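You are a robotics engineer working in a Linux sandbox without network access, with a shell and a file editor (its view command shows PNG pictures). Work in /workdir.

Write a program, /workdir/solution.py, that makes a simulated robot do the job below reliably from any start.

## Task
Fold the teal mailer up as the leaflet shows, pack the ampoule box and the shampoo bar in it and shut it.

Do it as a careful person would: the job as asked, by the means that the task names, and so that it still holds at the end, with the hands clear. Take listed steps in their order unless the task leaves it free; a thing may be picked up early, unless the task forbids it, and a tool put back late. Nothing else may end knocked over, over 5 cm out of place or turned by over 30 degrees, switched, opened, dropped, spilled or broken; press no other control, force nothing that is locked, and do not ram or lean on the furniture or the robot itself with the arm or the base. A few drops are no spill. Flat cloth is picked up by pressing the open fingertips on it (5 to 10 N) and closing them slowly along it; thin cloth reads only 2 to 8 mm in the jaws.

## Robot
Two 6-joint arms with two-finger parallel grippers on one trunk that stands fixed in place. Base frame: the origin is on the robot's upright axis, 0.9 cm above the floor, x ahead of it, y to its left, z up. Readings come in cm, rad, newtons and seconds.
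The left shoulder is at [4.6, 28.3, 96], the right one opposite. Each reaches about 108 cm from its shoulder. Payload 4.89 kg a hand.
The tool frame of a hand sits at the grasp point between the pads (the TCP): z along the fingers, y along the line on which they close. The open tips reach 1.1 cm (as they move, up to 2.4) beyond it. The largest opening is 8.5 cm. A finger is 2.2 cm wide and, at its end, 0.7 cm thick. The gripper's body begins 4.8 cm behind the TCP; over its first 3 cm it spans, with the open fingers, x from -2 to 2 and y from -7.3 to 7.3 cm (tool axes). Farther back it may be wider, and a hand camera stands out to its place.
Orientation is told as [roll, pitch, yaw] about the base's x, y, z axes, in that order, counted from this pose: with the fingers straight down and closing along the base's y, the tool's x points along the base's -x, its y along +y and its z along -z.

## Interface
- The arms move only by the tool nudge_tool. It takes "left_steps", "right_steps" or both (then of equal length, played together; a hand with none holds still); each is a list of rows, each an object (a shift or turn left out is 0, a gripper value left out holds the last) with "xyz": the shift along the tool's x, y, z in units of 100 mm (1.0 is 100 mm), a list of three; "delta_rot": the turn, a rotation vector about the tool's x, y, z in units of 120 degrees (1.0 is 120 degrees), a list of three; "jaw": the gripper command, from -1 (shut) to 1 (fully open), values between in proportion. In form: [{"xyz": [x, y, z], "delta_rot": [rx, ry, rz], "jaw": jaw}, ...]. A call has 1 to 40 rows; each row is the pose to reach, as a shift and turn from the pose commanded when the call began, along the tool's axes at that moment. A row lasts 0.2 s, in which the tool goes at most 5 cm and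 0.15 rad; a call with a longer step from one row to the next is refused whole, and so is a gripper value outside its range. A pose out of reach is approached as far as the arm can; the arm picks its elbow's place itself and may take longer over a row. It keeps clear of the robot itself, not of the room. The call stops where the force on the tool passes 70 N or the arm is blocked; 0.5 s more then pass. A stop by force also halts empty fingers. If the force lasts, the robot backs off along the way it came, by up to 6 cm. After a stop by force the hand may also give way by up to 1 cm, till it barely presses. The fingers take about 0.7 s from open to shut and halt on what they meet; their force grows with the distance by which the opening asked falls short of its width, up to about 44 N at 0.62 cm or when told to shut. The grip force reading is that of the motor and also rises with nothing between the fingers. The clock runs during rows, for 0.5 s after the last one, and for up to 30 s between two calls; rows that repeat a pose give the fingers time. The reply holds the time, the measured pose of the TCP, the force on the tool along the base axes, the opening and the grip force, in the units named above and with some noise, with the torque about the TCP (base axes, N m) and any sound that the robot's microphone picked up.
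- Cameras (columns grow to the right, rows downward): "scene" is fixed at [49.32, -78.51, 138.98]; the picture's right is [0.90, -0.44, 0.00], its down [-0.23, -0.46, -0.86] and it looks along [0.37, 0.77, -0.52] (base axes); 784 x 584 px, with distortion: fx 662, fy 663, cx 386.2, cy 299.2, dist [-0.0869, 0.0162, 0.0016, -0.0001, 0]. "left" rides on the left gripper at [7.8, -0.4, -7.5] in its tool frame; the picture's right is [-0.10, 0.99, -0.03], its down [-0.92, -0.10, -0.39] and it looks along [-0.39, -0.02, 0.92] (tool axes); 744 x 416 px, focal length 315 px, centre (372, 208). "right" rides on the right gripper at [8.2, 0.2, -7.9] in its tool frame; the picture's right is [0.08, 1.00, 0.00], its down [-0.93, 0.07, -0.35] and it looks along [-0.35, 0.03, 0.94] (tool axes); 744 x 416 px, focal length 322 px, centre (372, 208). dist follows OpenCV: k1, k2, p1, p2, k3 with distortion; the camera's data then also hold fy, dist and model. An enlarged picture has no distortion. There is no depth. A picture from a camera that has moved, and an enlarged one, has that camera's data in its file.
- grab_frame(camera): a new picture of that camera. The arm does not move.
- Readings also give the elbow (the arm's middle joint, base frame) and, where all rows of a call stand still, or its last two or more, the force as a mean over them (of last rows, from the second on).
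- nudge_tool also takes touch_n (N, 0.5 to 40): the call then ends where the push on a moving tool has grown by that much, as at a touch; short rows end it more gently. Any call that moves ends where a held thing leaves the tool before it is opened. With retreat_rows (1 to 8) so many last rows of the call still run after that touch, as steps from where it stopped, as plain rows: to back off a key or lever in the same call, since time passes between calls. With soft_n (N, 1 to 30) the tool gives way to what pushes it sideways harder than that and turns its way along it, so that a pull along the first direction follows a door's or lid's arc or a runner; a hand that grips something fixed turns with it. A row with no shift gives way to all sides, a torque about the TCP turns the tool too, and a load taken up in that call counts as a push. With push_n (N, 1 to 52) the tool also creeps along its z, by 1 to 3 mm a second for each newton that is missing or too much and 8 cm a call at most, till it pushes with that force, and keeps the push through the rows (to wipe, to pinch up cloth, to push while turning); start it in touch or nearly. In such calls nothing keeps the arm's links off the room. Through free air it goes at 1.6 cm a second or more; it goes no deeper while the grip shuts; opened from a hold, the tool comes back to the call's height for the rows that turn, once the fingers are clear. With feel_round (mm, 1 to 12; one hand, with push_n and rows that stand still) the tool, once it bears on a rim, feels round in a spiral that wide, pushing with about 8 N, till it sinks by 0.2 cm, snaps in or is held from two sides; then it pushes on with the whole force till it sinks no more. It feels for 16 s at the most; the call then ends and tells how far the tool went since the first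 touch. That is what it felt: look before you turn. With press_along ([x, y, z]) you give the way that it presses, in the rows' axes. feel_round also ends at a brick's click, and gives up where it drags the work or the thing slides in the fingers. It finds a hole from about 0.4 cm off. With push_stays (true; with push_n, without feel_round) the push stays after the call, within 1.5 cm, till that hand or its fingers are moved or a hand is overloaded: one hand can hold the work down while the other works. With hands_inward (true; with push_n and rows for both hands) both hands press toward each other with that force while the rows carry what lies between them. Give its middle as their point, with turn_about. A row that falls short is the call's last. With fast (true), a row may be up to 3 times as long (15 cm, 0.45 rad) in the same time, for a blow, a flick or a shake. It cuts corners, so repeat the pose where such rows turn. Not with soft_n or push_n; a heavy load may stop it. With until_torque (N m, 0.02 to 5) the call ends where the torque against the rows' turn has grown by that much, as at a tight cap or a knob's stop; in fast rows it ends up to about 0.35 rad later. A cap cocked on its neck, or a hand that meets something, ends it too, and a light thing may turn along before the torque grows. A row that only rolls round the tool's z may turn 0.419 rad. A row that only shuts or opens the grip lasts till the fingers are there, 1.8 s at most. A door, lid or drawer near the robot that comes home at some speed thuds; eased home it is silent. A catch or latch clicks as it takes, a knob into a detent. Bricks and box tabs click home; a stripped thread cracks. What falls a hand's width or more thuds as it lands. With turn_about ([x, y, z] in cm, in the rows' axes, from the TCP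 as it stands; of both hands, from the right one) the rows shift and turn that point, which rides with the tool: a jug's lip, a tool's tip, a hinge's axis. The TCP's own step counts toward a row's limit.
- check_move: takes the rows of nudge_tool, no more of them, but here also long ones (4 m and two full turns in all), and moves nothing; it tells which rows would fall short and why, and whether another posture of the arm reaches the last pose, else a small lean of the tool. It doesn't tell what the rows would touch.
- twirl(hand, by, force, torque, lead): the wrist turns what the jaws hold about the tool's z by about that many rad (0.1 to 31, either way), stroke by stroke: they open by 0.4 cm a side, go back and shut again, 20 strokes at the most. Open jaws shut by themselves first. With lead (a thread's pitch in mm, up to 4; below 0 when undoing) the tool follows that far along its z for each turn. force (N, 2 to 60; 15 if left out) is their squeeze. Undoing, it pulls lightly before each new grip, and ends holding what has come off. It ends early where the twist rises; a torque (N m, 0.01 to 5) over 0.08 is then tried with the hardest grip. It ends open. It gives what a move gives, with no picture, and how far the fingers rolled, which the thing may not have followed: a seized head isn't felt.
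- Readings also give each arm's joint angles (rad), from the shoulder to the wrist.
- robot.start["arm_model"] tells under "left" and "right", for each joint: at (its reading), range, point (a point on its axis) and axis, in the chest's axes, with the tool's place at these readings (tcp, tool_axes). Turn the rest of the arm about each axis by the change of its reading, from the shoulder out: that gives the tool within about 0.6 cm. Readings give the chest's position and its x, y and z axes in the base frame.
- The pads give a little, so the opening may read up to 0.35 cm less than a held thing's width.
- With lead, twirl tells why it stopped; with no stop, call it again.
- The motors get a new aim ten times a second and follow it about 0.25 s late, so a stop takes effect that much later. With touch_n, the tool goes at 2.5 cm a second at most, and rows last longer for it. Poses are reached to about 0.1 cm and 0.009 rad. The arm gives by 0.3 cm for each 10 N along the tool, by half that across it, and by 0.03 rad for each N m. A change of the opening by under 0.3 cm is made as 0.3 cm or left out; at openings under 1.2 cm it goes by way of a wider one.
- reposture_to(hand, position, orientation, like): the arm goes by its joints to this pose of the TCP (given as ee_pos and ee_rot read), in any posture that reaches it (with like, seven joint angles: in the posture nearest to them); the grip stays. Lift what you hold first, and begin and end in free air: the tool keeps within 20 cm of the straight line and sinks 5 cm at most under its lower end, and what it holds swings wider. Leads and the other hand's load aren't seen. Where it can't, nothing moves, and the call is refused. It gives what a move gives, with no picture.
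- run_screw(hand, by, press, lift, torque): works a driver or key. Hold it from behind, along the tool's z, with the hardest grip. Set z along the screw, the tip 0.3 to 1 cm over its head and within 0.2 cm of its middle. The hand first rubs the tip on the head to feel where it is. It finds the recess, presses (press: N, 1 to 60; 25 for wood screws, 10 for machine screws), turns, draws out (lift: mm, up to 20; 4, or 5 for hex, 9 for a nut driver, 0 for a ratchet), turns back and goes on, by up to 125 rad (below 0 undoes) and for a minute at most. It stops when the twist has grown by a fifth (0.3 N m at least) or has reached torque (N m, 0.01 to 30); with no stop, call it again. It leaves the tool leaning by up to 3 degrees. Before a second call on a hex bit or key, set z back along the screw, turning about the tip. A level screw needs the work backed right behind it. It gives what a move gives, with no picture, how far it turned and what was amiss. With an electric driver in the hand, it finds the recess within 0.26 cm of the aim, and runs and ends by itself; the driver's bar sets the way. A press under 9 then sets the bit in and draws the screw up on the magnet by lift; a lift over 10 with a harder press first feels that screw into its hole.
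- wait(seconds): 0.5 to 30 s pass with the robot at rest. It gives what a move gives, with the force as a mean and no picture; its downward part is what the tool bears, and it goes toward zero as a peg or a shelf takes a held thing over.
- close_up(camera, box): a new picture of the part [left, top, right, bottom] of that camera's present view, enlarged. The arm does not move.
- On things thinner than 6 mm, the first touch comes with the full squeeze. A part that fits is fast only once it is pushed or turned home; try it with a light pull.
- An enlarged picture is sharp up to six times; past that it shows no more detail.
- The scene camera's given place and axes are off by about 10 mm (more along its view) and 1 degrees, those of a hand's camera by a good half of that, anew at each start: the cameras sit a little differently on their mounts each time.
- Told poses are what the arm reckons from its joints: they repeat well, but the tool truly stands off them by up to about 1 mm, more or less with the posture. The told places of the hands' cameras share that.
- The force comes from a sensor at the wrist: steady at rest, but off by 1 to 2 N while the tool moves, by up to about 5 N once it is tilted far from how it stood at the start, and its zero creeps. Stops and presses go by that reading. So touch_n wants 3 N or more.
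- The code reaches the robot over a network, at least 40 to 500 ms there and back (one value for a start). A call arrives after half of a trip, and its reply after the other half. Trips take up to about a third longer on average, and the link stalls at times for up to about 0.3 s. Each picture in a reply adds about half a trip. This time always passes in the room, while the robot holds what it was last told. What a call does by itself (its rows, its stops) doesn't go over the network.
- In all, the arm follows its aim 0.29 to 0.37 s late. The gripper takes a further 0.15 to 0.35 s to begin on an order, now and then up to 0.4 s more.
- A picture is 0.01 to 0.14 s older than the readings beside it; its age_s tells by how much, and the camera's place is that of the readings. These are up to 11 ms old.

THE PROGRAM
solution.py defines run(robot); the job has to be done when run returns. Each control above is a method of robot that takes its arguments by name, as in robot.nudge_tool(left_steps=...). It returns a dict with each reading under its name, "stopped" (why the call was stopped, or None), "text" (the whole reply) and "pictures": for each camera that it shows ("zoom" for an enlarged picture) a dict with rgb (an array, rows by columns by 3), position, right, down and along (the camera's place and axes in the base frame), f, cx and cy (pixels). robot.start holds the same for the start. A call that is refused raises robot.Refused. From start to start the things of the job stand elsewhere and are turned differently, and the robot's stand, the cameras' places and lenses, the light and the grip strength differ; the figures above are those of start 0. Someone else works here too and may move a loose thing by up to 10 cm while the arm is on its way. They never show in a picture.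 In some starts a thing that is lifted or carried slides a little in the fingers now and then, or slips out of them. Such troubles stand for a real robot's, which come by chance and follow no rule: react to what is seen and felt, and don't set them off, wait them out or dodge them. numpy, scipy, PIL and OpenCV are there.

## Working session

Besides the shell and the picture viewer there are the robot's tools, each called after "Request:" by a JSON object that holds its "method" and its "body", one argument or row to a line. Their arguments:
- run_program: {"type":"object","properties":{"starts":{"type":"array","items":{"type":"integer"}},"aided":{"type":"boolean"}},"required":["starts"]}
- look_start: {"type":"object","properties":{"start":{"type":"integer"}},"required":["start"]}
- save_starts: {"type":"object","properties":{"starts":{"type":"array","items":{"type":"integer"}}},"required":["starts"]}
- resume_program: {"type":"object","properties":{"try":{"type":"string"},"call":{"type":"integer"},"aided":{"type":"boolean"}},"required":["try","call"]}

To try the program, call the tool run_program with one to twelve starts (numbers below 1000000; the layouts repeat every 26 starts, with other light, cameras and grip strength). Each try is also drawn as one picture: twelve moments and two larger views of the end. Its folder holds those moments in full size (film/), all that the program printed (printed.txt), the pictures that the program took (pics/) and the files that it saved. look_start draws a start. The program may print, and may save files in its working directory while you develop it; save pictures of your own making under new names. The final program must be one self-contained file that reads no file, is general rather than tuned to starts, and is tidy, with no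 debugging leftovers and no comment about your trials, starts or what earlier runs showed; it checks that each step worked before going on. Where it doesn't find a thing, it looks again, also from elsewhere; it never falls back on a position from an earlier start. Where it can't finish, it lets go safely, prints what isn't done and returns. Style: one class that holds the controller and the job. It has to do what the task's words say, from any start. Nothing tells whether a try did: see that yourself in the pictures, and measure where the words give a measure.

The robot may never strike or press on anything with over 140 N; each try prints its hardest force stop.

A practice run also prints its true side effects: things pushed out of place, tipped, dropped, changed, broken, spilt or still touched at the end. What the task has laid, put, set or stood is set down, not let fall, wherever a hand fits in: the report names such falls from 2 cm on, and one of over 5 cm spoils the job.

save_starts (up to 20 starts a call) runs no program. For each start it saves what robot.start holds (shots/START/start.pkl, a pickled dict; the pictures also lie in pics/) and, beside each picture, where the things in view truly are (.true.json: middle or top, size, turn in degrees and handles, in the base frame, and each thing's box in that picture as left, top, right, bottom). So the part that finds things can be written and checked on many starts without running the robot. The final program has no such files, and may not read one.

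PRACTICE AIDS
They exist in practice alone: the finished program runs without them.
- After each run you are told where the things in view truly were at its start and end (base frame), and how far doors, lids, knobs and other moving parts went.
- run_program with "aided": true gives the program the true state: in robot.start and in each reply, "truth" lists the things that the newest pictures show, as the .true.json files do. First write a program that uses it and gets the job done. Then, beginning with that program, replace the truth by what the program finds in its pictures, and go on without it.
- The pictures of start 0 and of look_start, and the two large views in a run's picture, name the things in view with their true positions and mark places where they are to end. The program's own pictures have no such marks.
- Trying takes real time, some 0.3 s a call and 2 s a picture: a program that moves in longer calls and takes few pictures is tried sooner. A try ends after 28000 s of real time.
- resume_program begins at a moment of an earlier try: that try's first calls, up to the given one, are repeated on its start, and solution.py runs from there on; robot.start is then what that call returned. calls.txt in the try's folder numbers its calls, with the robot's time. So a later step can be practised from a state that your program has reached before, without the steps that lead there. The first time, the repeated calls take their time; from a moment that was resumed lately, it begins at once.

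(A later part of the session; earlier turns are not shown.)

```bash
cd /workdir && cat src/e_walls.py src/f_sides.py src/dev.py x5.py build.py lg
```

```text
    # ------------------------------------------------------------ holding and lifting

    def touch(self, side, way, distance, force=3.5):
        """Feel along a direction, and tell whether something was met."""
        return not self.follow(side, [self.shifted(side, way * distance)], step=0.07, touch_n=force)

    def hold_down(self, side, spot, opening=0.0, lean=35):
        """Press the finger tips on the mailer's bottom, the hand leaning to its own side."""
        axes = self.base[:3, :3] @ turn(X, -side * lean) @ tool_axes(-Z, side * Y)
        self.bear_on(side, tip_pose(apply(self.base, (*spot, CARD / 2 + PAD_HALF_WIDTH * sind(lean))), axes, opening), opening)

    def steady(self, side):
        """Press both finger tips on the outer rim of a finished side wall."""
        length, _, height = self.size
        axes = turn(X, -side * 30) @ tool_axes(-Z, side * Y)
        rim = np.array([-1.3, side * (length / 2 + 0.1), height + 0.1])
        self.bear_on(side, self.base @ tip_pose(rim + 0.45 * axes[:, 0], axes, 4.5), 4.5)

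    def bear_on(self, side, goal, opening):
        self.travel(side, pose(1.5 * Z) @ goal, opening=opening)
        self.move(side, pose(0.3 * Z) @ goal, step=0.6)
        self.follow(side, [], rest=10, push_n=35, push_stays=True, press_along=(-goal[2, :3]).tolist())

    def step_back(self, side):
        """Take a hand off the mailer and out of the other hand's way."""
        length, _, height = self.size
        self.move(side, backed(self.aim[side], 1.5))
        self.travel(side, self.base @ pose((-3, side * (length / 2 + 12), height + 10), tool_axes(-Z - 0.4 * side * Y, side * Y)))

    def meet_edge(self, side, edge, outward):
        """Set the shut finger tips on the bench, with their flank against an edge of the flat card."""
        axes = tool_axes(-Z, outward)
        goal = tip_pose(edge + outward * (PAD_HALF_WIDTH + 0.8) - CARD / 2 * Z, axes)
        self.travel(side, pose(2 * Z) @ goal, opening=0.0)
        self.move(side, pose(0.4 * Z) @ goal, step=0.8)
        self.touch(side, -Z, 0.7)
        self.note("down %.2f" % (self.aim[side][2, 3] - goal[2, 3]))
        self.move(side, self.shifted(side, 0.06 * Z))
        met = self.touch(side, -outward, 1.8)
        self.note("edge %.2f" % ((self.aim[side] - goal)[:3, 3] @ outward + 0.8))
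        return met

    def carry(self, side, goal):
        """Take the raised front wall from above and slide the mailer to another place."""
        length, width, height = self.size
        hold = tip_pose(np.array([-width / 2 - height + 3.4, side * 3.0, 0]), tool_axes(X, side * Y))
        self.travel(side, backed(self.panel("front") @ hold, 8), opening=3.0)
        self.move(side, self.panel("front") @ hold, step=2.0)
        if not 0.1 < self.grip(side, 0.0) < 0.7:
            raise RuntimeError("the front wall isn't between the fingers")
        self.move(side, *[pose(0.1 * Z) @ self.panel("front", base=blend(self.base, goal, share)) @ hold
                          for share in np.linspace(0, 1, 6)], self.panel("front", base=goal) @ hold, step=1.5, swing=5)
        self.base = goal
        self.grip(side, 3.0)
        self.move(side, backed(self.aim[side], 8))

    def lift_edge(self, side, name, edge, radius, force, angle):
        """Press a finger tip against a flat panel's edge and lift it by friction."""
        outward = self.base[:3, :3] @ self.panels[name][2]
        self.meet_edge(side, apply(self.base, edge), outward)
        self.move(side, self.shifted(side, -outward * force / 40), step=0.3)
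        self.follow(side, [], rest=4, push_n=force, press_along=[-1, 0, 0])
        self.note("pre")
        arc = [self.shifted(side, radius * (sind(a) * Z + (cosd(a) - 1) * outward)) for a in sweep(0, angle, 3)]
        self.follow(side, arc, push_n=force, press_along=[-1, 0, 0])
        self.note("lifted")

    def flank_pose(self, name, edge, folds, overlap, lean):
        """The shut fingers' flank under the edge of a panel that stands at these folds."""
        way, place = self.panels[name][2], self.panel(name, folds, np.eye(4))
        rim, normal = apply(place, edge - CARD / 2 * Z), place[:3, 2]
        for lean in sweep(lean, min(lean, 0), 2):
            axes = tool_axes(-cosd(lean) * Z - sind(lean) * way, way)
            corner = rim + overlap * (axes[:, 2] if axes[:, 2] @ normal < 0 else -place[:3, :3] @ way)
            if corner[2] - 2 * PAD_HALF_WIDTH * sind(lean) > 0.05:
                break
        return self.base @ tip_pose(corner + axes[:, 0] * PAD_HALF_WIDTH, axes)

    def push_over(self, side, name, edge, angle, seconds):
        """Push a lifted panel on to this fold, and keep it there while the crease gives."""
        outward = self.base[:3, :3] @ self.panels[name][2]
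        path = [self.flank_pose(name, edge, {name: a}, np.interp(a, (14, 40), (0.6, 1.2)), np.interp(a, (60, 130), (30, 10)))
                for a in sweep(14, angle, 6)]
        self.travel(side, pose(2 * outward + 3 * Z) @ path[0])
        self.move(side, pose(1.5 * outward) @ path[0], *path, step=1.5)
        self.reading = self.robot.wait(seconds=seconds)
        self.note("pushed")
        self.move(side, *path[:len(path) // 2:-2])
        self.move(side, self.shifted(side, 2 * outward + 8 * Z))

    def back_ear_hold(self):
        """A slanting grip on the left back ear that keeps clear of the lid's wing."""
        length, width, height = self.size
        tip = np.array([width / 2 + 2.3, length / 2 - 0.33 + min(height - 5.1, 0.45 * width - 2.9), 0])
        return tip_pose(tip, tool_axes(-X - Y, Y - X))

    def pin_bottom(self, side):
        """Press the open finger tips on the bottom, between the raised walls."""
        axes = self.base[:3, :3] @ turn(Y, -12) @ tool_axes(-Z, -X)
        goal = tip_pose(apply(self.base, (0.5, side * (self.size[0] / 2 - 4.6), CARD / 2 + 0.23)), axes, 6.0)
        self.travel(side, backed(goal, 10), opening=6.0)
        self.move(side, backed(goal, 0.3), step=2.0)
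        self.follow(side, [], rest=8, push_n=25, push_stays=True, press_along=(-axes[2]).tolist())

    def ear_push_pose(self, wall, side, fold, gap=0.0):
        length, width, _ = self.size
        end = -1 if wall == "front" else 1
        run, normal = np.array([-end * sind(fold), side * cosd(fold), 0]), np.array([end * cosd(fold), side * sind(fold), 0])
        if wall == "front":
            axes = tool_axes(-Z - 0.55 * side * Y - 0.12 * normal, -X)
        else:
            away = normal if fold > 90 else side * Y
            axes = tool_axes(-Z - np.interp(fold, (90, 155), (0.84, 0.36)) * away, away)
        point = np.array([end * width / 2, side * (length / 2 - 0.33), 1.3]) + run * (0.45 * width - (1.7 if wall == "front" else 1.2))
        return self.base @ pushing_pose(point + normal * (CARD / 2 + gap), normal, axes)

    def fold_ear(self, wall, side):
        first = self.ear_push_pose(wall, side, self.folds[wall + " ear", side], 1.2)
        outward = side * self.base[:3, 1]
        self.travel(side, pose(8 * Z + 5 * outward) @ first, opening=0.0)
        self.move(side, pose(2 * outward) @ first, first, step=2.0)
        a0 = 0
        for a in (45, 90, 135, 162):
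            self.move(side, *[self.ear_push_pose(wall, side, a) for a in sweep(a0, a, 8)], step=1.5)
            a0 = a
            self.note("ear %d" % a)
        self.reading = self.robot.wait(seconds=5)
        self.note("waited", 1)
        self.move(side, *[self.ear_push_pose(wall, side, a) for a in sweep(162, 90, 15)])
        self.move(side, self.shifted(side, 4 * outward), self.shifted(side, 8 * outward + 8 * Z))
        self.note("free")

    # ------------------------------------------------------------ the side walls

    def raise_side(self, side):
        """Lift a side strip by its edge and push its outer wall up against the ears."""
        length, _, height = self.size
        edge = np.array([-0.4, side * (length / 2 + 2 * height + 0.38), 0])
        self.lift_edge(side, ("inner", side), edge, height, 12, 58)
        stages = [(2, 60, 0.4, 10), (12, 58, 1.4, 25), (35, 52, 2.0, 25), (60, 48, 2.4, 22), (92, 45, 2.6, 15)]
        path = [self.flank_pose(("inner", side), edge, strip_folds(side, outer, roll / 2, roll / 2), overlap, lean)
                for outer, roll, overlap, lean in between(stages, 3)]
        self.move(side, *path, step=1.2, rest=10)
        self.note("raised")
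        self.move(side, *path[:5:-1], pose(3 * side * self.base[:3, 1] + Z) @ path[5])
        self.folds.update(strip_folds(side, 48, 15, 10))

    def roll_side(self, side):
        """Roll the inner wall over between the open fingers and seat its tabs; True if they click."""
        length, _, height = self.size
        upright = tool_axes(0.1 * X - Z, -X)
        stages = [(25, 15, 10, 4.0, 2.0), (50, 30, 20, 3.8, 2.0), (75, 50, 25, 3.6, 2.0), (91, 62, 28, 3.2, 2.2),
                  (91, 80, 40, 3.0, 2.8), (90, 85, 65, 4.6, 4.4), (90, 85, 72, height - 1.1, height - 1.3)]
        for number, (outer, top, inner, inside, outside) in enumerate(between(stages, 2)):
            poses = panel_poses(self.panels, np.eye(4), strip_folds(side, outer, top, inner))
            on_inner = apply(poses["inner", side], (-0.5, side * (length / 2 + height + 0.68 + inside), -CARD / 2))
            on_outer = apply(poses["outer", side], (-0.5, side * (length / 2 + height - outside), -CARD / 2))
            chord = on_outer - on_inner
            opening = np.linalg.norm(chord)
            axes = turn(X, -side * min(50, np.degrees(np.arctan2(-chord[2], side * chord[1])))) @ upright
            goal = self.base @ tip_pose(on_inner + side * axes[:, 1] * opening / 2, axes, opening)
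            if number == 0:
                self.travel(side, goal, opening=opening)
            else:
                self.move(side, goal, opening=opening, step=0.8, rest=1)
        self.note("rolled")
        stages = [(1.2, 1.1, 0), (1.1, 1.2, 4), (0.9, 1.35, 10), (0.65, 1.4, 12), (0.4, 1.25, 5), (0.34, 0.7, 0)]
        for inward, level, lean in stages:
            tip = np.array([-0.5, side * (length / 2 - inward), level])
            self.move(side, self.base @ tip_pose(tip, turn(X, -side * lean) @ upright), opening=0.0, step=0.15, swing=2, rest=3)
            self.note("pinch")
        self.move(side, self.shifted(side, 0.5 * Z), opening=1.8, rest=4)
        self.grip(side, FULL_OPENING)
        palm = np.array([-1.0, side * (length / 2 - 0.34), height + 0.6])
        self.move(side, self.base @ pose(palm + PALM * upright[:, 2], upright), step=0.5)
        self.follow(side, [], rest=14, push_n=25)
        self.note("seated")
        self.move(side, backed(self.aim[side], 7.5))
        self.folds.update(strip_folds(side, 90, 90, 90))

# ======================= development harness
import pickle, time, base64
_log=open('log.txt','w')
def log(*a): print(*a,file=_log,flush=True)
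NAMES={'front wall':'front','back wall':'back','lid':'lid','tuck flap':'flap'}
for _s,_n in HAND.items():
    for _a,_b in (('front ear','front ear'),('back ear','back ear'),('outer wall','outer'),('wall top','top'),('inner wall','inner'),('lid wing','wing')):
        NAMES[f'{_n} {_a}']=(_b,_s)
def short(k): return k if isinstance(k,str) else ('L' if k[1]>0 else 'R')+''.join(w[0] for w in k[0].split())
class Spy:
    def __init__(s,r):
        s.r=r; s.Refused=r.Refused; s.start=dict(r.start); s.T={}; s.n=0; s.up(r.start)
    def up(s,r):
        if 'truth' in r:
            s.fresh=[t['name'].replace('teal mailer ','') for t in r['truth']]
            for n,t in zip(s.fresh,r['truth']): s.T[n]=t
    def __getattr__(s,name):
        def f(**kw):
            s.n+=1
            r=getattr(s.r,name)(**kw); s.up(r)
            if name in('nudge_tool','reposture_to','wait'):
                extra=[l[:170] for l in r['text'].split('\n') if not l.startswith(('time','left_','right_','chest','left joints','right joints')) and 'changed by as much' not in l]
                if extra: log('  NOTE',r['time'],extra)
            return r
        return f
class Dev(MailerJob):
    def __init__(s,robot,state=None):
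        spy=Spy(robot)
        st=pickle.loads(base64.b64decode(state)) if state else {}
        if st: spy.start['arm_model']=st.pop('_arm'); spy.T={**st.pop('_T'),**spy.T}
        aim=st.pop('aim',None); st.pop('chain',None)
        super().__init__(spy); s.__dict__.update(st)
        if aim: s.aim=aim; s.panels=blank_panels(*s.size) if s.size is not None else None
        else: s.scam={k:v for k,v in robot.start['pictures']['scene'].items() if k!='rgb'}
    def mark(s,name):
        s.reading=s.robot.wait(seconds=.5)
        d={k:v for k,v in s.__dict__.items() if k not in('robot','reading','panels')}; d['_arm']=s.robot.start['arm_model']; d['_T']=s.robot.T
        pickle.dump(d,open(f'mark_{name}.pkl','wb')); log('MARK',name,s.reading['time'])
    def true_state(s):
        T=s.robot.T; m=T['teal mailer']
        folds={NAMES[n]:t['now'] for n,t in T.items() if n in NAMES}
        if not hasattr(s,'tsize'):
            k='left' if 'left wall top' in T else 'right'
            H=(np.linalg.norm(np.subtract(T[k+' inner wall']['handles'][0],m['centre']))-m['size'][0]/2+.12)/2 if k+' inner wall' in T else 6.9
            s.tsize=np.array([m['size'][0],m['size'][1],H])
        P=blank_panels(*s.tsize); L,W,H=s.tsize
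        def res(v):
            B=pose(v[:3],turn(Z,v[3])); po=panel_poses(P,B,folds); r=list(v[:3]-m['centre'])+[.1*((v[3]-m['yaw']-90+180)%360-180)]
            for n in s.robot.fresh:
                if n in NAMES and not isinstance(NAMES[n],str) and NAMES[n][0] in('outer','top','inner'):
                    r+=list((apply(po[NAMES[n]],P[NAMES[n]][1])-T[n]['pivot'])[:2])
            return r
        v=least_squares(res,np.r_[m['centre'],m['yaw']+90]).x
        return pose(v[:3],turn(Z,v[3])),folds
    def cheat(s):
        if s.size is not None:
            for c in ('scene','left','right'): s.robot.grab_frame(camera=c)
        s.base,s.folds=s.true_state(); s.size=s.tsize; s.panels=blank_panels(*s.size)
    def shot(s,size=42,at=None):
        cam=s.scam; P=(np.array(s.robot.T['teal mailer']['centre']) if s.robot.T else s.base[:3,3])+[0,0,6] if at is None else at
        d=P-cam['position']; z=d@cam['along']; u=cam['cx']+cam['f']*(d@cam['right'])/z; v=cam['cy']+cam['f']*(d@cam['down'])/z; k=cam['f']*size/z/2
        u=np.clip(u,k,784-k); v=np.clip(v,.75*k,584-.75*k)
        s.robot.close_up(camera='scene',box=[int(max(0,u-k)),int(max(0,v-.75*k)),int(min(784,u+k)),int(min(584,v+.75*k))])
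    def note(s,tag,pic=0):
        if pic: s.shot()
        T=s.robot.T; r=s.reading; txt=f"{tag} t{r['time']} "+' '.join(f"{h[0].upper()}{np.round(r[h+'_force']).astype(int).tolist()}o{r[h+'_opening']:.1f}".replace(' ','') for h in('left','right'))
        if T:
            m=T['teal mailer']
            txt+=f" | {m['centre']} {m['yaw']+90:.0f}/{m['tilt']} "+' '.join(f"{short(NAMES[n])}{'=' if n in s.robot.fresh else '~'}{T[n]['now']:.0f}" for n in NAMES if n in T and abs(T[n]['now'])>1.5)
        log(txt)
def run(robot):
    j=Dev(robot,STATE); Dev.locate=Dev.cheat; j.cheat(); L,W,H=j.size; log(j.size)
    j.step_back(RIGHT); j.steady(LEFT); j.note('steady'); j.cheat()
    j.raise_side(RIGHT); j.cheat(); j.note('let'); j.roll_side(RIGHT); j.cheat(); j.note('done')
    j.step_back(LEFT); j.step_back(RIGHT)
    j.carry(LEFT,j.on_bench(8,3,0)); j.cheat(); j.note('carried',1); j.step_back(LEFT)
    j.mark('sides')
import sys,glob,base64,re,os
parts=sorted(glob.glob('src/?_*.py'))
src=''.join(open(p).read() for p in parts)
a=sys.argv[1:]
if a and a[0]=='final':
    src=re.sub(r'\n *self\.(note|mark|shot)\(.*','',src)
else:
    state=None
    if len(a)>1:
        d=glob.glob(f'runs/{int(a[1]):03d}_*')[0] if a[1].isdigit() else 'runs/'+a[1]
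        state=base64.b64encode(open(f'{d}/mark_{a[2]}.pkl','rb').read()).decode()
        t=[l.split()[2] for l in open(d+'/log.txt') if l.startswith('MARK '+a[2]+' ')][-1]
        print(d,[l.strip() for l in open(d+'/calls.txt') if l.split()[1]==t and 'wait' in l])
    src+=open('src/dev.py').read()+f'\nSTATE={state!r}\n'+open(a[0]).read()
compile(src,'s','exec'); open('solution.py','w').write(src)
#!/bin/bash
cd /workdir; d=$(ls -d runs/* | tail -1); [ -n "$2" ] && d=$(ls -d runs/$2*); echo $d; cut -c1-260 $d/log.txt | tail -${1:-60}
```

Request:
{"method": "resume_program", "body": {
  "try": "035_start4",
  "call": 209,
  "aided": true
}}

```text
start 4: the program ran to its end; ended at 593 s after 74 calls; force stops 0; side effects: none; picture: runs/036_start4/film.png
truly, at the start (base frame, cm): teal mailer middle [74.2, 13.7, 78.0], turned -92.0 degrees; ampoule box middle [93.2, -12.1, 79.6], turned -48.0 degrees; teal mailer inside top [74.6, 13.6, 78.1], turned -92.0 degrees; shampoo bar middle [78.0, -14.4, 79.6], turned -22.0 degrees; teal mailer left front ear middle [66.1, 25.2, 78.0], turned to -0.0 degrees (shut 90.0, open 0.0); teal mailer left wall top middle [74.9, 29.8, 78.0], turned to 0.0 degrees (shut 90.0, open 0.0); teal mailer left inner wall middle [75.1, 33.4, 78.0], turned to 0.0 degrees (shut 90.0, open 0.0); teal mailer left outer wall middle [74.7, 26.1, 78.0], turned to -0.0 degrees (shut 90.0, open 0.0); teal mailer front wall middle [65.5, 14.0, 78.0], turned to 0.0 degrees (shut 90.0, open 0.0); teal mailer left back ear middle [83.3, 24.5, 78.0], turned to 0.0 degrees (shut 90.0, open 0.0); teal mailer back wall middle [82.9, 13.3, 78.0], turned to -0.0 degrees (shut 90.0, open 0.0); teal mailer left lid wing middle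 [91.9, 23.3, 78.0], turned to 0.0 degrees (shut 90.0, open 0.0); teal mailer right front ear middle [65.1, 2.8, 78.0], turned to -0.0 degrees (shut 90.0, open 0.0); teal mailer right outer wall middle [73.7, 1.2, 78.0], turned to -0.0 degrees (shut 90.0, open 0.0); teal mailer lid middle [91.5, 12.9, 78.0], turned to -0.0 degrees (shut 90.0, open 0.0); teal mailer right back ear middle [82.3, 2.1, 78.0], turned to 0.0 degrees (shut 90.0, open 0.0)
truly, at the end (base frame, cm): teal mailer middle [69.7, 15.9, 78.0], turned -81.0 degrees; ampoule box middle [93.2, -12.1, 79.6], turned -48.0 degrees; teal mailer inside top [70.1, 16.0, 78.1], turned -81.0 degrees; shampoo bar middle [78.0, -14.4, 79.6], turned -22.0 degrees; teal mailer left lid wing middle [73.6, 27.1, 89.8], turned to 0.0 degrees (shut 90.0, open 0.0); teal mailer left wall top middle [68.2, 24.6, 84.7], turned to 84.7 degrees (shut 90.0, open 0.0); teal mailer right wall top middle [71.9, 2.7, 83.5], turned to 29.9 degrees (shut 90.0, open 0.0); teal mailer right inner wall middle [71.4, 5.7, 85.0], turned to 78.7 degrees (shut 90.0, open 0.0); teal mailer left outer wall middle [68.2, 24.9, 81.3], turned to 89.6 degrees (shut 90.0, open 0.0); teal mailer left front ear middle [65.2, 24.1, 81.2], turned to 89.5 degrees (shut 90.0, open 0.0); teal mailer left inner wall middle [68.3, 24.2, 81.4], turned to 94.6 degrees (shut 90.0, open 0.0); teal mailer right lid wing middle [77.0, 6.5, 89.8], turned to 1.3 degrees (shut 90.0, open 0.0); teal mailer left back ear middle [71.3, 25.1, 81.2], turned to 89.5 degrees (shut 90.0, open 0.0); teal mailer right front ear middle [68.1, 6.7, 81.2], turned to 88.4 degrees (shut 90.0, open 0.0); teal mailer right outer wall middle [71.5, 4.8, 80.6], turned to 51.5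 degrees (shut 90.0, open 0.0); teal mailer right back ear middle [74.2, 7.7, 81.2], turned to 88.4 degrees (shut 90.0, open 0.0)
truly, parts that move: teal mailer left front ear turns from 90 (shut) to 0 (open) degrees: -0 at the start, -0 to 89.5 on the way, 89.5 at the end; teal mailer left wall top turns from 90 (shut) to 0 (open) degrees: 0 at the start, 0 to 85.3 on the way, 84.7 at the end; teal mailer left inner wall turns from 90 (shut) to 0 (open) degrees: 0 at the start, 0 to 105.3 on the way, 94.6 at the end; teal mailer left outer wall turns from 90 (shut) to 0 (open) degrees: -0 at the start, -0 to 90.4 on the way, 89.6 at the end; teal mailer front wall turns from 90 (shut) to 0 (open) degrees: 0 at the start, 0 to 89.5 on the way, 89.5 at the end; teal mailer left back ear turns from 90 (shut) to 0 (open) degrees: 0 at the start, 0 to 89.5 on the way, 89.5 at the end; teal mailer back wall turns from 90 (shut) to 0 (open) degrees: -0 at the start, -0 to 88.3 on the way, 88.3 at the end; teal mailer left lid wing turns from 90 (shut) to 0 (open) degrees: 0 at the start, 0 to 0 on the way, 0 at the end
```

```bash
cd /workdir && ./lg
```

```text
runs/036_start4
[18.2 10.8  6.7]
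steady t481.9 L[-2,-1,35]o4.8 R[0,0,1]o0.0 | [66.1, 15.0, 78.0] 5/0 front=88 back=88 Lfe=90 Lbe~92 Lo=90 Lt=85 Li=95 Rfe=92 Rbe~93
down -0.07 t488.3 L[-2,0,35]o4.8 R[0,1,2]o0.0 | [66.1, 15.0, 78.0] 5/0 front=88 back=88 Lfe~90 Lbe=90 Lo=90 Lt=85 Li=95 Rfe=92 Rbe~93
edge 0.12 t492.6 L[-1,0,35]o4.8 R[-1,-2,1]o0.0 | [66.1, 15.0, 78.0] 5/0 front=88 back=88 Lfe~90 Lbe=90 Lo=90 Lt=85 Li=95 Rfe=92 Rbe~93
pre t495.3 L[-1,1,34]o4.8 R[0,-13,2]o0.0 | [66.1, 15.0, 78.0] 5/0 front=88 back=88 Lfe~90 Lbe=90 Lo=90 Lt=85 Li=95 Rfe=92 Rbe~93
lifted t500.3 L[-1,1,34]o4.8 R[-1,-2,1]o0.0 | [66.1, 15.0, 78.0] 5/0 front=88 back~88 Lfe~90 Lbe=90 Lo=90 Lt=85 Li=95 Rfe=92 Rbe~93 Rt=17 Ri=40
raised t508.4 L[-2,1,34]o4.8 R[-1,0,2]o0.0 | [66.2, 15.0, 78.0] 5/0 front~88 back~88 Lfe~90 Lbe=90 Lo=90 Lt=85 Li=95 Rfe=92 Rbe=93 Ro=80 Rt=16 Ri=53
let t511.0 L[-2,1,35]o4.8 R[0,0,0]o0.0 | [66.2, 15.0, 78.0] 5/0 front=88 back=88 Lfe~90 Lbe~90 Lo=90 Lt=85 Li=95 Rfe=92 Rbe=93 Ro=42 Rt=6 Ri=28
  NOTE 532.3 ['stopped in row 3 (right hand): the held thing left the tool; the commanded pose is now the measured one']
  NOTE 535.4 ['stopped in row 3 (right hand): the held thing left the tool; the commanded pose is now the measured one']
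rolled t539.6 L[-1,0,34]o4.8 R[0,-2,3]o3.2 | [66.2, 15.0, 78.0] 5/0 front=88 back=88 Lfe~90 Lbe~90 Lo=90 Lt=85 Li=95 Rfe=91 Rbe=91 Ro=90 Rt=17 Ri=137
pinch t541.8 L[-1,1,34]o4.8 R[-1,-18,8]o1.5 | [66.2, 15.0, 78.0] 5/0 front=88 back=88 Lfe~90 Lbe~90 Lo=90 Lt=85 Li=95 Rfe=90 Rbe=90 Ro=90 Rt=45 Ri=127
pinch t544.6 L[-1,2,34]o4.8 R[1,-17,6]o1.1 | [66.2, 15.0, 78.0] 5/0 front=88 back=88 Lfe~90 Lbe~90 Lo=90 Lt=85 Li=95 Rfe=90 Rbe=90 Ro=90 Rt=56 Ri=122
pinch t546.8 L[-2,1,34]o4.8 R[2,-6,4]o1.5 | [66.2, 15.0, 78.0] 5/0 front=88 back=88 Lfe~90 Lbe~90 Lo=90 Lt=85 Li=95 Rfe=90 Rbe=90 Ro=90 Rt=54 Ri=122
pinch t548.7 L[-1,1,34]o4.8 R[5,4,3]o1.7 | [66.2, 15.0, 78.0] 5/0 front=88 back=88 Lfe~90 Lbe~90 Lo=90 Lt=85 Li=95 Rfe=90 Rbe=90 Ro=90 Rt=53 Ri=123
pinch t550.9 L[-1,1,34]o4.8 R[1,1,5]o1.2 | [66.2, 15.0, 78.0] 5/0 front=88 back=88 Lfe~90 Lbe~90 Lo=90 Lt=85 Li=95 Rfe=90 Rbe=90 Ro=90 Rt=61 Ri=119
pinch t553.0 L[-1,1,34]o4.8 R[-1,-2,15]o0.9 | [66.2, 15.0, 78.0] 5/0 front=88 back=88 Lfe~90 Lbe~90 Lo=90 Lt=85 Li=95 Rfe=90 Rbe=90 Ro=90 Rt=62 Ri=118
seated t561.5 L[-1,1,33]o4.8 R[-9,2,24]o8.5 | [66.2, 15.0, 78.0] 5/0 front=88 back=88 Lfe~90 Lbe~90 Lo=90 Lt=85 Li=95 Rfe=89 Rbe=89 Ro=86 Rt=52 Ri=85
done t562.9 L[-2,2,34]o4.8 R[0,0,0]o8.5 | [66.1, 14.5, 78.7] 4/4 front=88 back~88 Lfe~90 Lbe=90 Lo=90 Lt=85 Li=95 Rfe=88 Rbe=88 Ro=57 Rt=30 Ri=79
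  NOTE 564.2 ['stopped in row 1 (left hand): the held thing left the tool; the commanded pose is now the measured one']
carried t588.0 L[0,0,0]o3.0 R[0,0,0]o8.5 | [69.7, 15.9, 78.0] 9/0 front=90 back=88 Lfe=90 Lbe=90 Lo=90 Lt=85 Li=95 Rfe=88 Rbe~88 Ro~52 Rt~30 Ri=79
MARK sides 593.1
```

```bash
cd /workdir && for n in 031 032 033 034 035; do ./lg 24 $n | sed 's/L\[[^|]*R\[/R[/' | cut -c1-200; done; cat x4w.py x5p.py
```

```text
runs/031_start4
[18.2 10.8  6.7]
at [97.  60.  25.   2.9  5. ] t404.5 R[-6,-3,35]o0.0 | [66.1, 15.1, 78.0] 5/0 front=86 back=84 Lfe~93 Lbe~92 Lo~74 Lt~54 Li=18 Rfe=92 Rbe=93
at [95.  85.  35.   2.9  0. ] t406.7 R[-6,-3,34]o0.0 | [66.1, 15.1, 78.0] 5/0 front=86 back=84 Lfe~93 Lbe~92 Lo~74 Lt~54 Li=20 Rfe=92 Rbe=93
at [91.  90.  50.   3.6 -3. ] t408.8 R[-6,-3,35]o0.0 | [66.1, 15.1, 78.0] 5/0 front=86 back=84 Lfe~93 Lbe~92 Lo~74 Lt~54 Li=41 Rfe=92 Rbe=93
at [90.  85.  65.   4.8 -8. ] t411.0 R[-6,-3,34]o0.0 | [66.1, 15.1, 78.0] 5/0 front=86 back=84 Lfe~93 Lbe~92 Lo~74 Lt~54 Li=53 Rfe=92 Rbe=93
at [ 90.   75.   85.    4.8 -11. ] t413.2 R[-5,-3,34]o0.0 | [66.1, 15.2, 78.0] 5/0 front=86 back=85 Lfe~93 Lbe~92 Lo~74 Lt~54 Li=62 Rfe=92 Rbe=93
at [ 90.   66.  104.    4.8 -12. ] t415.4 R[-5,-3,35]o0.0 | [66.1, 15.2, 78.0] 5/0 front=86 back=85 Lfe~93 Lbe~92 Lo~74 Lt~54 Li=68 Rfe=92 Rbe=93
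at [ 90.   64.  112.    4.8 -12. ] t417.5 R[-4,1,34]o0.0 | [66.1, 15.3, 78.0] 5/0 front=86 back=85 Lfe~93 Lbe~92 Lo~74 Lt~54 Li=69 Rfe=92 Rbe=93
at [ 90.   64.  117.    4.8 -12. ] t419.7 R[-3,3,33]o0.0 | [66.1, 15.4, 78.0] 5/0 front=86 back=85 Lfe~93 Lbe~92 Lo~74 Lt~54 Li=73 Rfe=92 Rbe=93
at [ 90.   80.  101.    4.8 -12. ] t421.9 R[-4,4,34]o0.0 | [66.1, 15.4, 78.0] 5/0 front=86 back=85 Lfe~93 Lbe~92 Lo~74 Lt~54 Li=75 Rfe=92 Rbe=93
at [ 90.  90.  91.   5. -12.] t424.0 R[-3,4,34]o0.0 | [66.1, 15.4, 78.0] 5/0 front=86 back=85 Lfe~93 Lbe~92 Lo~74 Lt~54 Li=75 Rfe=92 Rbe=93
at [ 90.   90.   91.    5.4 -12. ] t426.2 R[-4,4,34]o0.0 | [66.1, 15.4, 78.0] 5/0 front=86 back=85 Lfe~93 Lbe~92 Lo~74 Lt~54 Li=76 Rfe=92 Rbe=93
MARK pushed 427.3
back t428.2 R[-6,2,35]o0.0 | [66.1, 15.4, 78.0] 5/0 front=86 back=85 Lfe~93 Lbe~92 Lo~74 Lt~54 Li=74 Rfe=92 Rbe=93
MARK curl 429.3
runs/032_start4
[18.2 10.8  6.7]
holder off t429.2 R[0,1,0]o0.0 | [65.7, 18.3, 78.0] 3/0 front=86 back=84 Lfe=89 Lbe=88 Lo=51 Lt=56 Li=40 Rfe=84 Rbe=88
free t431.7 R[0,1,0]o0.0 | [65.7, 18.3, 78.0] 3/0 front=86 back=84 Lfe=89 Lbe=88 Lo~51 Lt~56 Li=40 Rfe=84 Rbe=88
above t438.6 R[0,0,0]o0.0 | [65.7, 18.3, 78.0] 3/0 front=86 back=84 Lfe=89 Lbe=88 Lo=51 Lt=56 Li=40 Rfe=84 Rbe~88
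MARK above 439.7
down t441.4 R[1,1,0]o0.0 | [64.4, 14.9, 78.0] -3/0 front=86 back=84 Lfe=90 Lbe=84 Lo=41 Lt=80 Li=39 Rfe=84 Rbe=88
near t443.2 R[0,1,0]o0.0 | [64.4, 14.9, 78.8] -3/5 front=86 back~84 Lfe=90 Lbe=79 Lo=39 Lt=79 Li=40 Rfe=84 Rbe=88
pinch 7.1 t446.4 R[0,0,0]o0.0 | [64.8, 14.9, 80.7] 0/18 front=85 back~84 Lfe=79 Lbe=79 Lo=37 Lt=75 Li=45 Rfe=84 Rbe=88
wait t450.1 R[0,1,1]o0.0 | [64.8, 14.9, 80.7] 0/17 front=85 back=85 Lfe=79 Lbe~79 Lo=37 Lt=75 Li=45 Rfe=84 Rbe=88
open t456.7 R[0,1,0]o0.0 | [64.9, 14.8, 80.6] 1/17 front=84 back=85 Lfe=78 Lbe~79 Lo=36 Lt=75 Li=45 Rfe=84 Rbe=88
  NOTE 458.0 ['stopped in row 3 (left hand): the held thing left the tool; the commanded pose is now the measured one']
up t459.0 R[0,0,0]o0.0 | [65.2, 14.8, 78.0] 2/0 front~84 back~85 Lfe=77 Lbe~79 Lo=39 Lt=51 Li=37 Rfe=84 Rbe=88
MARK click 460.2
runs/033_start4
[18.2 10.8  6.7]
lifted t391.8 R[-7,-4,35]o0.0 | [66.1, 15.1, 78.0] 5/0 front=86 back=84 Lfe~93 Lbe~92 Li=23 Rfe=92 Rbe=93
raised t398.2 R[-6,-4,35]o0.0 | [66.1, 15.1, 78.0] 5/0 front=86 back=84 Lfe~93 Lbe~92 Li=21 Rfe=92 Rbe=93
let t401.0 R[-6,-4,35]o0.0 | [66.1, 15.1, 78.0] 5/0 front=86 back=84 Lfe~93 Lbe~92 Li=9 Rfe=92 Rbe=93
ready t406.7 R[-6,-4,35]o0.0 | [66.1, 15.1, 78.0] 5/0 front=86 back=84 Lfe~93 Lbe~92 Li=9 Rfe=92 Rbe=93
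MARK ready 407.8
at [50.  30.  20.   3.8  2. ] 6.1 t411.7 R[-6,-3,35]o0.0 | [66.1, 15.1, 78.0] 5/0 front=86 back=84 Lfe~93 Lbe~92 Li=9 Rfe=92 Rbe=93
at [75.  50.  25.   3.6  2. ] 5.4 t415.4 R[-5,-3,35]o0.0 | [66.1, 15.2, 78.0] 5/0 front=86 back=84 Lfe~93 Lbe~92 Li=14 Rfe=92 Rbe=93
at [91.  62.  28.   3.2  2.2] 4.8 t418.2 R[-5,-3,34]o0.0 | [66.1, 15.2, 78.0] 5/0 front=86 back=84 Lfe~93 Lbe~92 Li=20 Rfe=92 Rbe=93
  NOTE 422.2 ['stopped in row 2 (left hand): the held thing left the tool; the commanded pose is now the measured one']
at [91.  80.  40.   3.   2.8] 3.8 t423.2 R[-5,-3,34]o0.0 | [66.1, 15.2, 78.0] 5/0 front=86 back=84 Lfe~93 Lbe~92 Li=22 Rfe=92 Rbe=93
  NOTE 427.3 ['stopped in row 3 (left hand): the held thing left the tool; the commanded pose is now the measured one']
at [90.  85.  65.   4.6  4.4] 3.3 t428.3 R[-4,-2,35]o0.0 | [66.1, 15.2, 78.0] 5/0 front=86 back=85 Lfe~93 Lbe~92 Li=54 Rfe=92 Rbe=93
at [90.  85.  72.   5.6  5.4] 3.2 t430.6 R[-5,-2,34]o0.0 | [66.1, 15.2, 78.0] 5/0 front=86 back=85 Lfe~93 Lbe~92 Li=59 Rfe=92 Rbe=93
MARK near 431.9
pinch 21.4 t434.4 R[-4,-2,34]o0.0 | [66.1, 15.2, 78.0] 5/0 front=86 back=86 Lfe=89 Lbe~92 Lo=89 Lt=96 Li=67 Rfe=92 Rbe=93
wait t438.1 R[-4,-2,33]o0.0 | [66.1, 15.2, 78.0] 5/0 front=86 back=86 Lfe=89 Lbe~92 Lo=89 Lt=94 Li=69 Rfe=92 Rbe=93
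MARK pinched 439.2
runs/034_start4
[18.2 10.8  6.7]
a g13.8 m[-0.22  0.16  0.03] t433.8 R[-4,-2,34]o0.0 | [66.1, 15.2, 78.0] 5/0 front=86 back=86 Lfe=93 Lbe~92 Lo=90 Lt=96 Li=65 Rfe=92 Rbe=93
b g21.8 m[-0.15 -0.11  0.  ] t435.7 R[-4,-3,34]o0.0 | [66.1, 15.2, 78.0] 5/0 front=86 back=85 Lfe=89 Lbe~92 Lo=89 Lt=86 Li=81 Rfe=92 Rbe=93
(1, 1.3, 7) g19.4 m[ 0.06  0.1  -0.07] t437.5 R[-4,-3,34]o0.0 | [66.2, 15.2, 78.0] 5/0 front=86 back=84 Lfe=89 Lbe~92 Lo=89 Lt=76 Li=95 Rfe=92 Rbe=93
(0.85, 1.35, 11) g16.8 m[ 0.68  0.23 -0.1 ] t439.3 R[-4,-3,34]o0.0 | [66.2, 15.1, 78.0] 5/0 front=86 back=84 Lfe=89 Lbe~92 Lo=89 Lt=72 Li=102 Rfe=92 Rbe=93
(0.7, 1.4, 14) g20.8 m[1.06 0.25 0.01] t440.8 R[-4,-2,34]o0.0 | [66.2, 15.2, 78.0] 5/0 front=86 back=84 Lfe=89 Lbe~92 Lo=90 Lt=71 Li=104 Rfe=92 Rbe=93
(0.5, 1.4, 10) g16.2 m[ 0.34  0.   -0.04] t442.6 R[-4,-2,34]o0.0 | [66.2, 15.2, 78.0] 5/0 front=86 back=84 Lfe=89 Lbe~92 Lo=90 Lt=71 Li=104 Rfe=92 Rbe=93
(0.34, 1.2, 4) g22.0 m[0.43 0.3  0.04] t445.0 R[-4,-2,34]o0.0 | [66.2, 15.2, 78.0] 5/0 front=86 back=84 Lfe=90 Lbe~92 Lo=90 Lt=70 Li=108 Rfe=92 Rbe=93
(0.34, 1.0, 0) g17.6 m[0.1  0.1  0.01] t446.6 R[-3,-2,34]o0.0 | [66.2, 15.2, 78.0] 5/0 front=86 back=84 Lfe=90 Lbe~92 Lo=90 Lt=72 Li=108 Rfe=92 Rbe=93
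(0.34, 0.6, 0) g18.2 m[0.11 0.19 0.  ] t448.4 R[-3,-2,33]o0.0 | [66.2, 15.2, 78.0] 5/0 front=86 back=84 Lfe=90 Lbe~92 Lo=90 Lt=74 Li=107 Rfe=92 Rbe=93
MARK pinched 449.4
open g0.1 m[ 0.01 -0.05  0.  ] t451.4 R[-4,-3,34]o0.0 | [66.2, 15.2, 78.0] 5/0 front=86 back=84 Lfe=90 Lbe~92 Lo=90 Lt=76 Li=103 Rfe=92 Rbe=93
runs/035_start4
p35 z1.97 t460.4 R[-3,-2,33]o0.0 | [66.2, 15.2, 78.0] 5/0 front=88 back=88 Lfe=90 Lbe~92 Lo=90 Lt=85 Li=95 Rfe=92 Rbe=93
time: 460.4
left_ee_pos: [64.62, 23.81, 79.97]
left_ee_rot: [-0.002, -0.049, 0.092]
left_force: [-1.6, -0.8, 15.3]
left_moment: [0.03, 0.16, 0.0]
left_opening: 8.53
left_grasp_force: 0.1
left_joint angles: [0.082, 0.548, 0.0, 1.843, 2.44, 1.578, 0.175]
left_elbow: [28.0, 39.49, 132.3]
right_ee_pos: [66.19, 9.29, 80.51]
right_ee_rot: [-0.011, -0.138, 1.655]
right_force: [-3.2, -1.9, 33.4]
right_still pressing with: 35
right_moment: [-0.33, -0.03, 0.0]
right_opening: 0.0
right_grasp_force: 15.4
right_joint angles: [0.497, 0.859, 0.0, 1.246, 2.169, 1.449, -1.154]
right_elbow: [33.99, -26.01, 123.71]
left joints allow a turn about the tool's z of: [3.142, -2.793]
chest position: [-0.08, -0.03, 96.0]
chest axes: [[1.0, 0.0, 0.0012], [0.0, 1.0, 0.0003], [-0.0012, -0.0003, 1.0]] ['stopped', 'text', 'time', 'left_ee_pos', 'left_ee_rot', 'left_force', 'left_moment', 'left_opening', 'left_grasp_force',
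up z8.33 t461.8 R[-4,-2,35]o0.0 | [66.2, 15.2, 78.0] 5/0 front=88 back=88 Lfe=90 Lbe~92 Lo=90 Lt=85 Li=95 Rfe=92 Rbe=93
MARK click 463.0
def run(robot):
    j=Dev(robot,STATE); Dev.locate=Dev.cheat; j.tsize[2]=6.7; j.cheat(); L,W,H=j.size; log(j.size)
    s=LEFT
    inner,outer,top=('inner',s),('outer',s),('top',s)
    e=np.array([-.4,s*(L/2+2*H+.38),0]); out=s*j.base[:3,1]
    P=dict(push_n=12,press_along=[-1,0,0])
    j.move(s,j.shifted(s,-out*.3),step=.3); j.follow(s,[],rest=4,**P); R=H
    j.follow(s,[j.shifted(s,R*(sind(x)*Z+(cosd(x)-1)*out)) for x in sweep(0,58,3)],**P); j.note('lifted')
    key=np.array([(2,60,.4,10),(12,58,1.4,25),(35,52,2,25),(60,48,2.4,22),(92,45,2.6,15)])
    at=lambda k:j.flank_pose(inner,e,{outer:k[0],top:k[1]/2,inner:k[1]/2},k[2],k[3])
    path=[at(a+(b-a)*u) for a,b in zip(key,key[1:]) for u in np.linspace(0,1,4)]
    j.move(s,*path,step=1.5,rest=8); j.note('raised')
    j.move(s,*path[:7:-1],pose(3*out+Z)@path[7]); j.note('let')
    def at(k):
        f={outer:k[0],top:k[1],inner:k[2]}
        pi=apply(j.panel(inner,f,np.eye(4)),(-.5,s*(L/2+H+.68+k[3]),-CARD/2))
        po=apply(j.panel(outer,f,np.eye(4)),(-.5,s*(L/2+H-k[4]),-CARD/2))
        o=np.linalg.norm(pi-po); lean=min(50,np.degrees(np.arctan2((pi-po)[2],s*(po-pi)[1])))
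        axes=turn(X,-s*lean)@tool_axes(-Z+.1*X,-X)
        return j.base@tip_pose(pi+s*axes[:,1]*o/2,axes,o),o
    key=np.array([(25,15,10,4,2),(50,30,20,3.8,2),(75,50,25,3.6,2),(91,62,28,3.2,2.2),(91,80,40,3,2.8),(90,85,65,4.6,4.4),(90,85,72,H-1.1,H-1.3)])
    t,o=at(key[0]); j.travel(s,t,opening=o); j.note('ready'); j.mark('ready')
    for a,b in zip(key,key[1:]):
        for u in (.5,1):
            t,o=at(a+(b-a)*u); j.move(s,t,opening=o,step=.8,rest=1)
        j.note('at %s %.1f'%(b,o))
    j.robot.grab_frame(camera='left'); j.mark('near')
    t,o=at((90,90,90,H-.9,H-.9))
    j.move(s,t,opening=0,step=.3,rest=5); j.note('pinch %s'%j.read(s,'grasp_force')); j.robot.grab_frame(camera='left')
    j.reading=j.robot.wait(seconds=3); j.note('wait')
    j.mark('pinched')
def run(robot):
    j=Dev(robot,STATE); Dev.locate=Dev.cheat; j.cheat(); L,W,H=j.size; log(j.size)
    s=LEFT
    def at(y,z,lean):
        axes=turn(X,-s*lean)@tool_axes(-Z+.1*X,-X)
        return j.base@tip_pose(np.array([-.5,s*(L/2-y),z]),axes,1)
    def nt(t): j.note('%s g%s m%s'%(t,j.read(s,'grasp_force'),j.read(s,'moment')))
    j.robot.grab_frame(camera='left')
    j.move(s,at(1.15,1.0,0),opening=2.2,step=.3,rest=3); nt('a')
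    j.move(s,at(1.1,1.15,3),opening=0,step=.3,rest=5); nt('b')
    for k in ((1,1.3,7),(.85,1.35,11),(.7,1.4,14),(.5,1.4,10),(.34,1.2,4),(.34,1.,0),(.34,.6,0)):
        j.move(s,at(*k),opening=0,step=.15,swing=2,rest=2); nt(str(k))
    j.mark('pinched')
    j.grip(s,1.8); nt('open')
```

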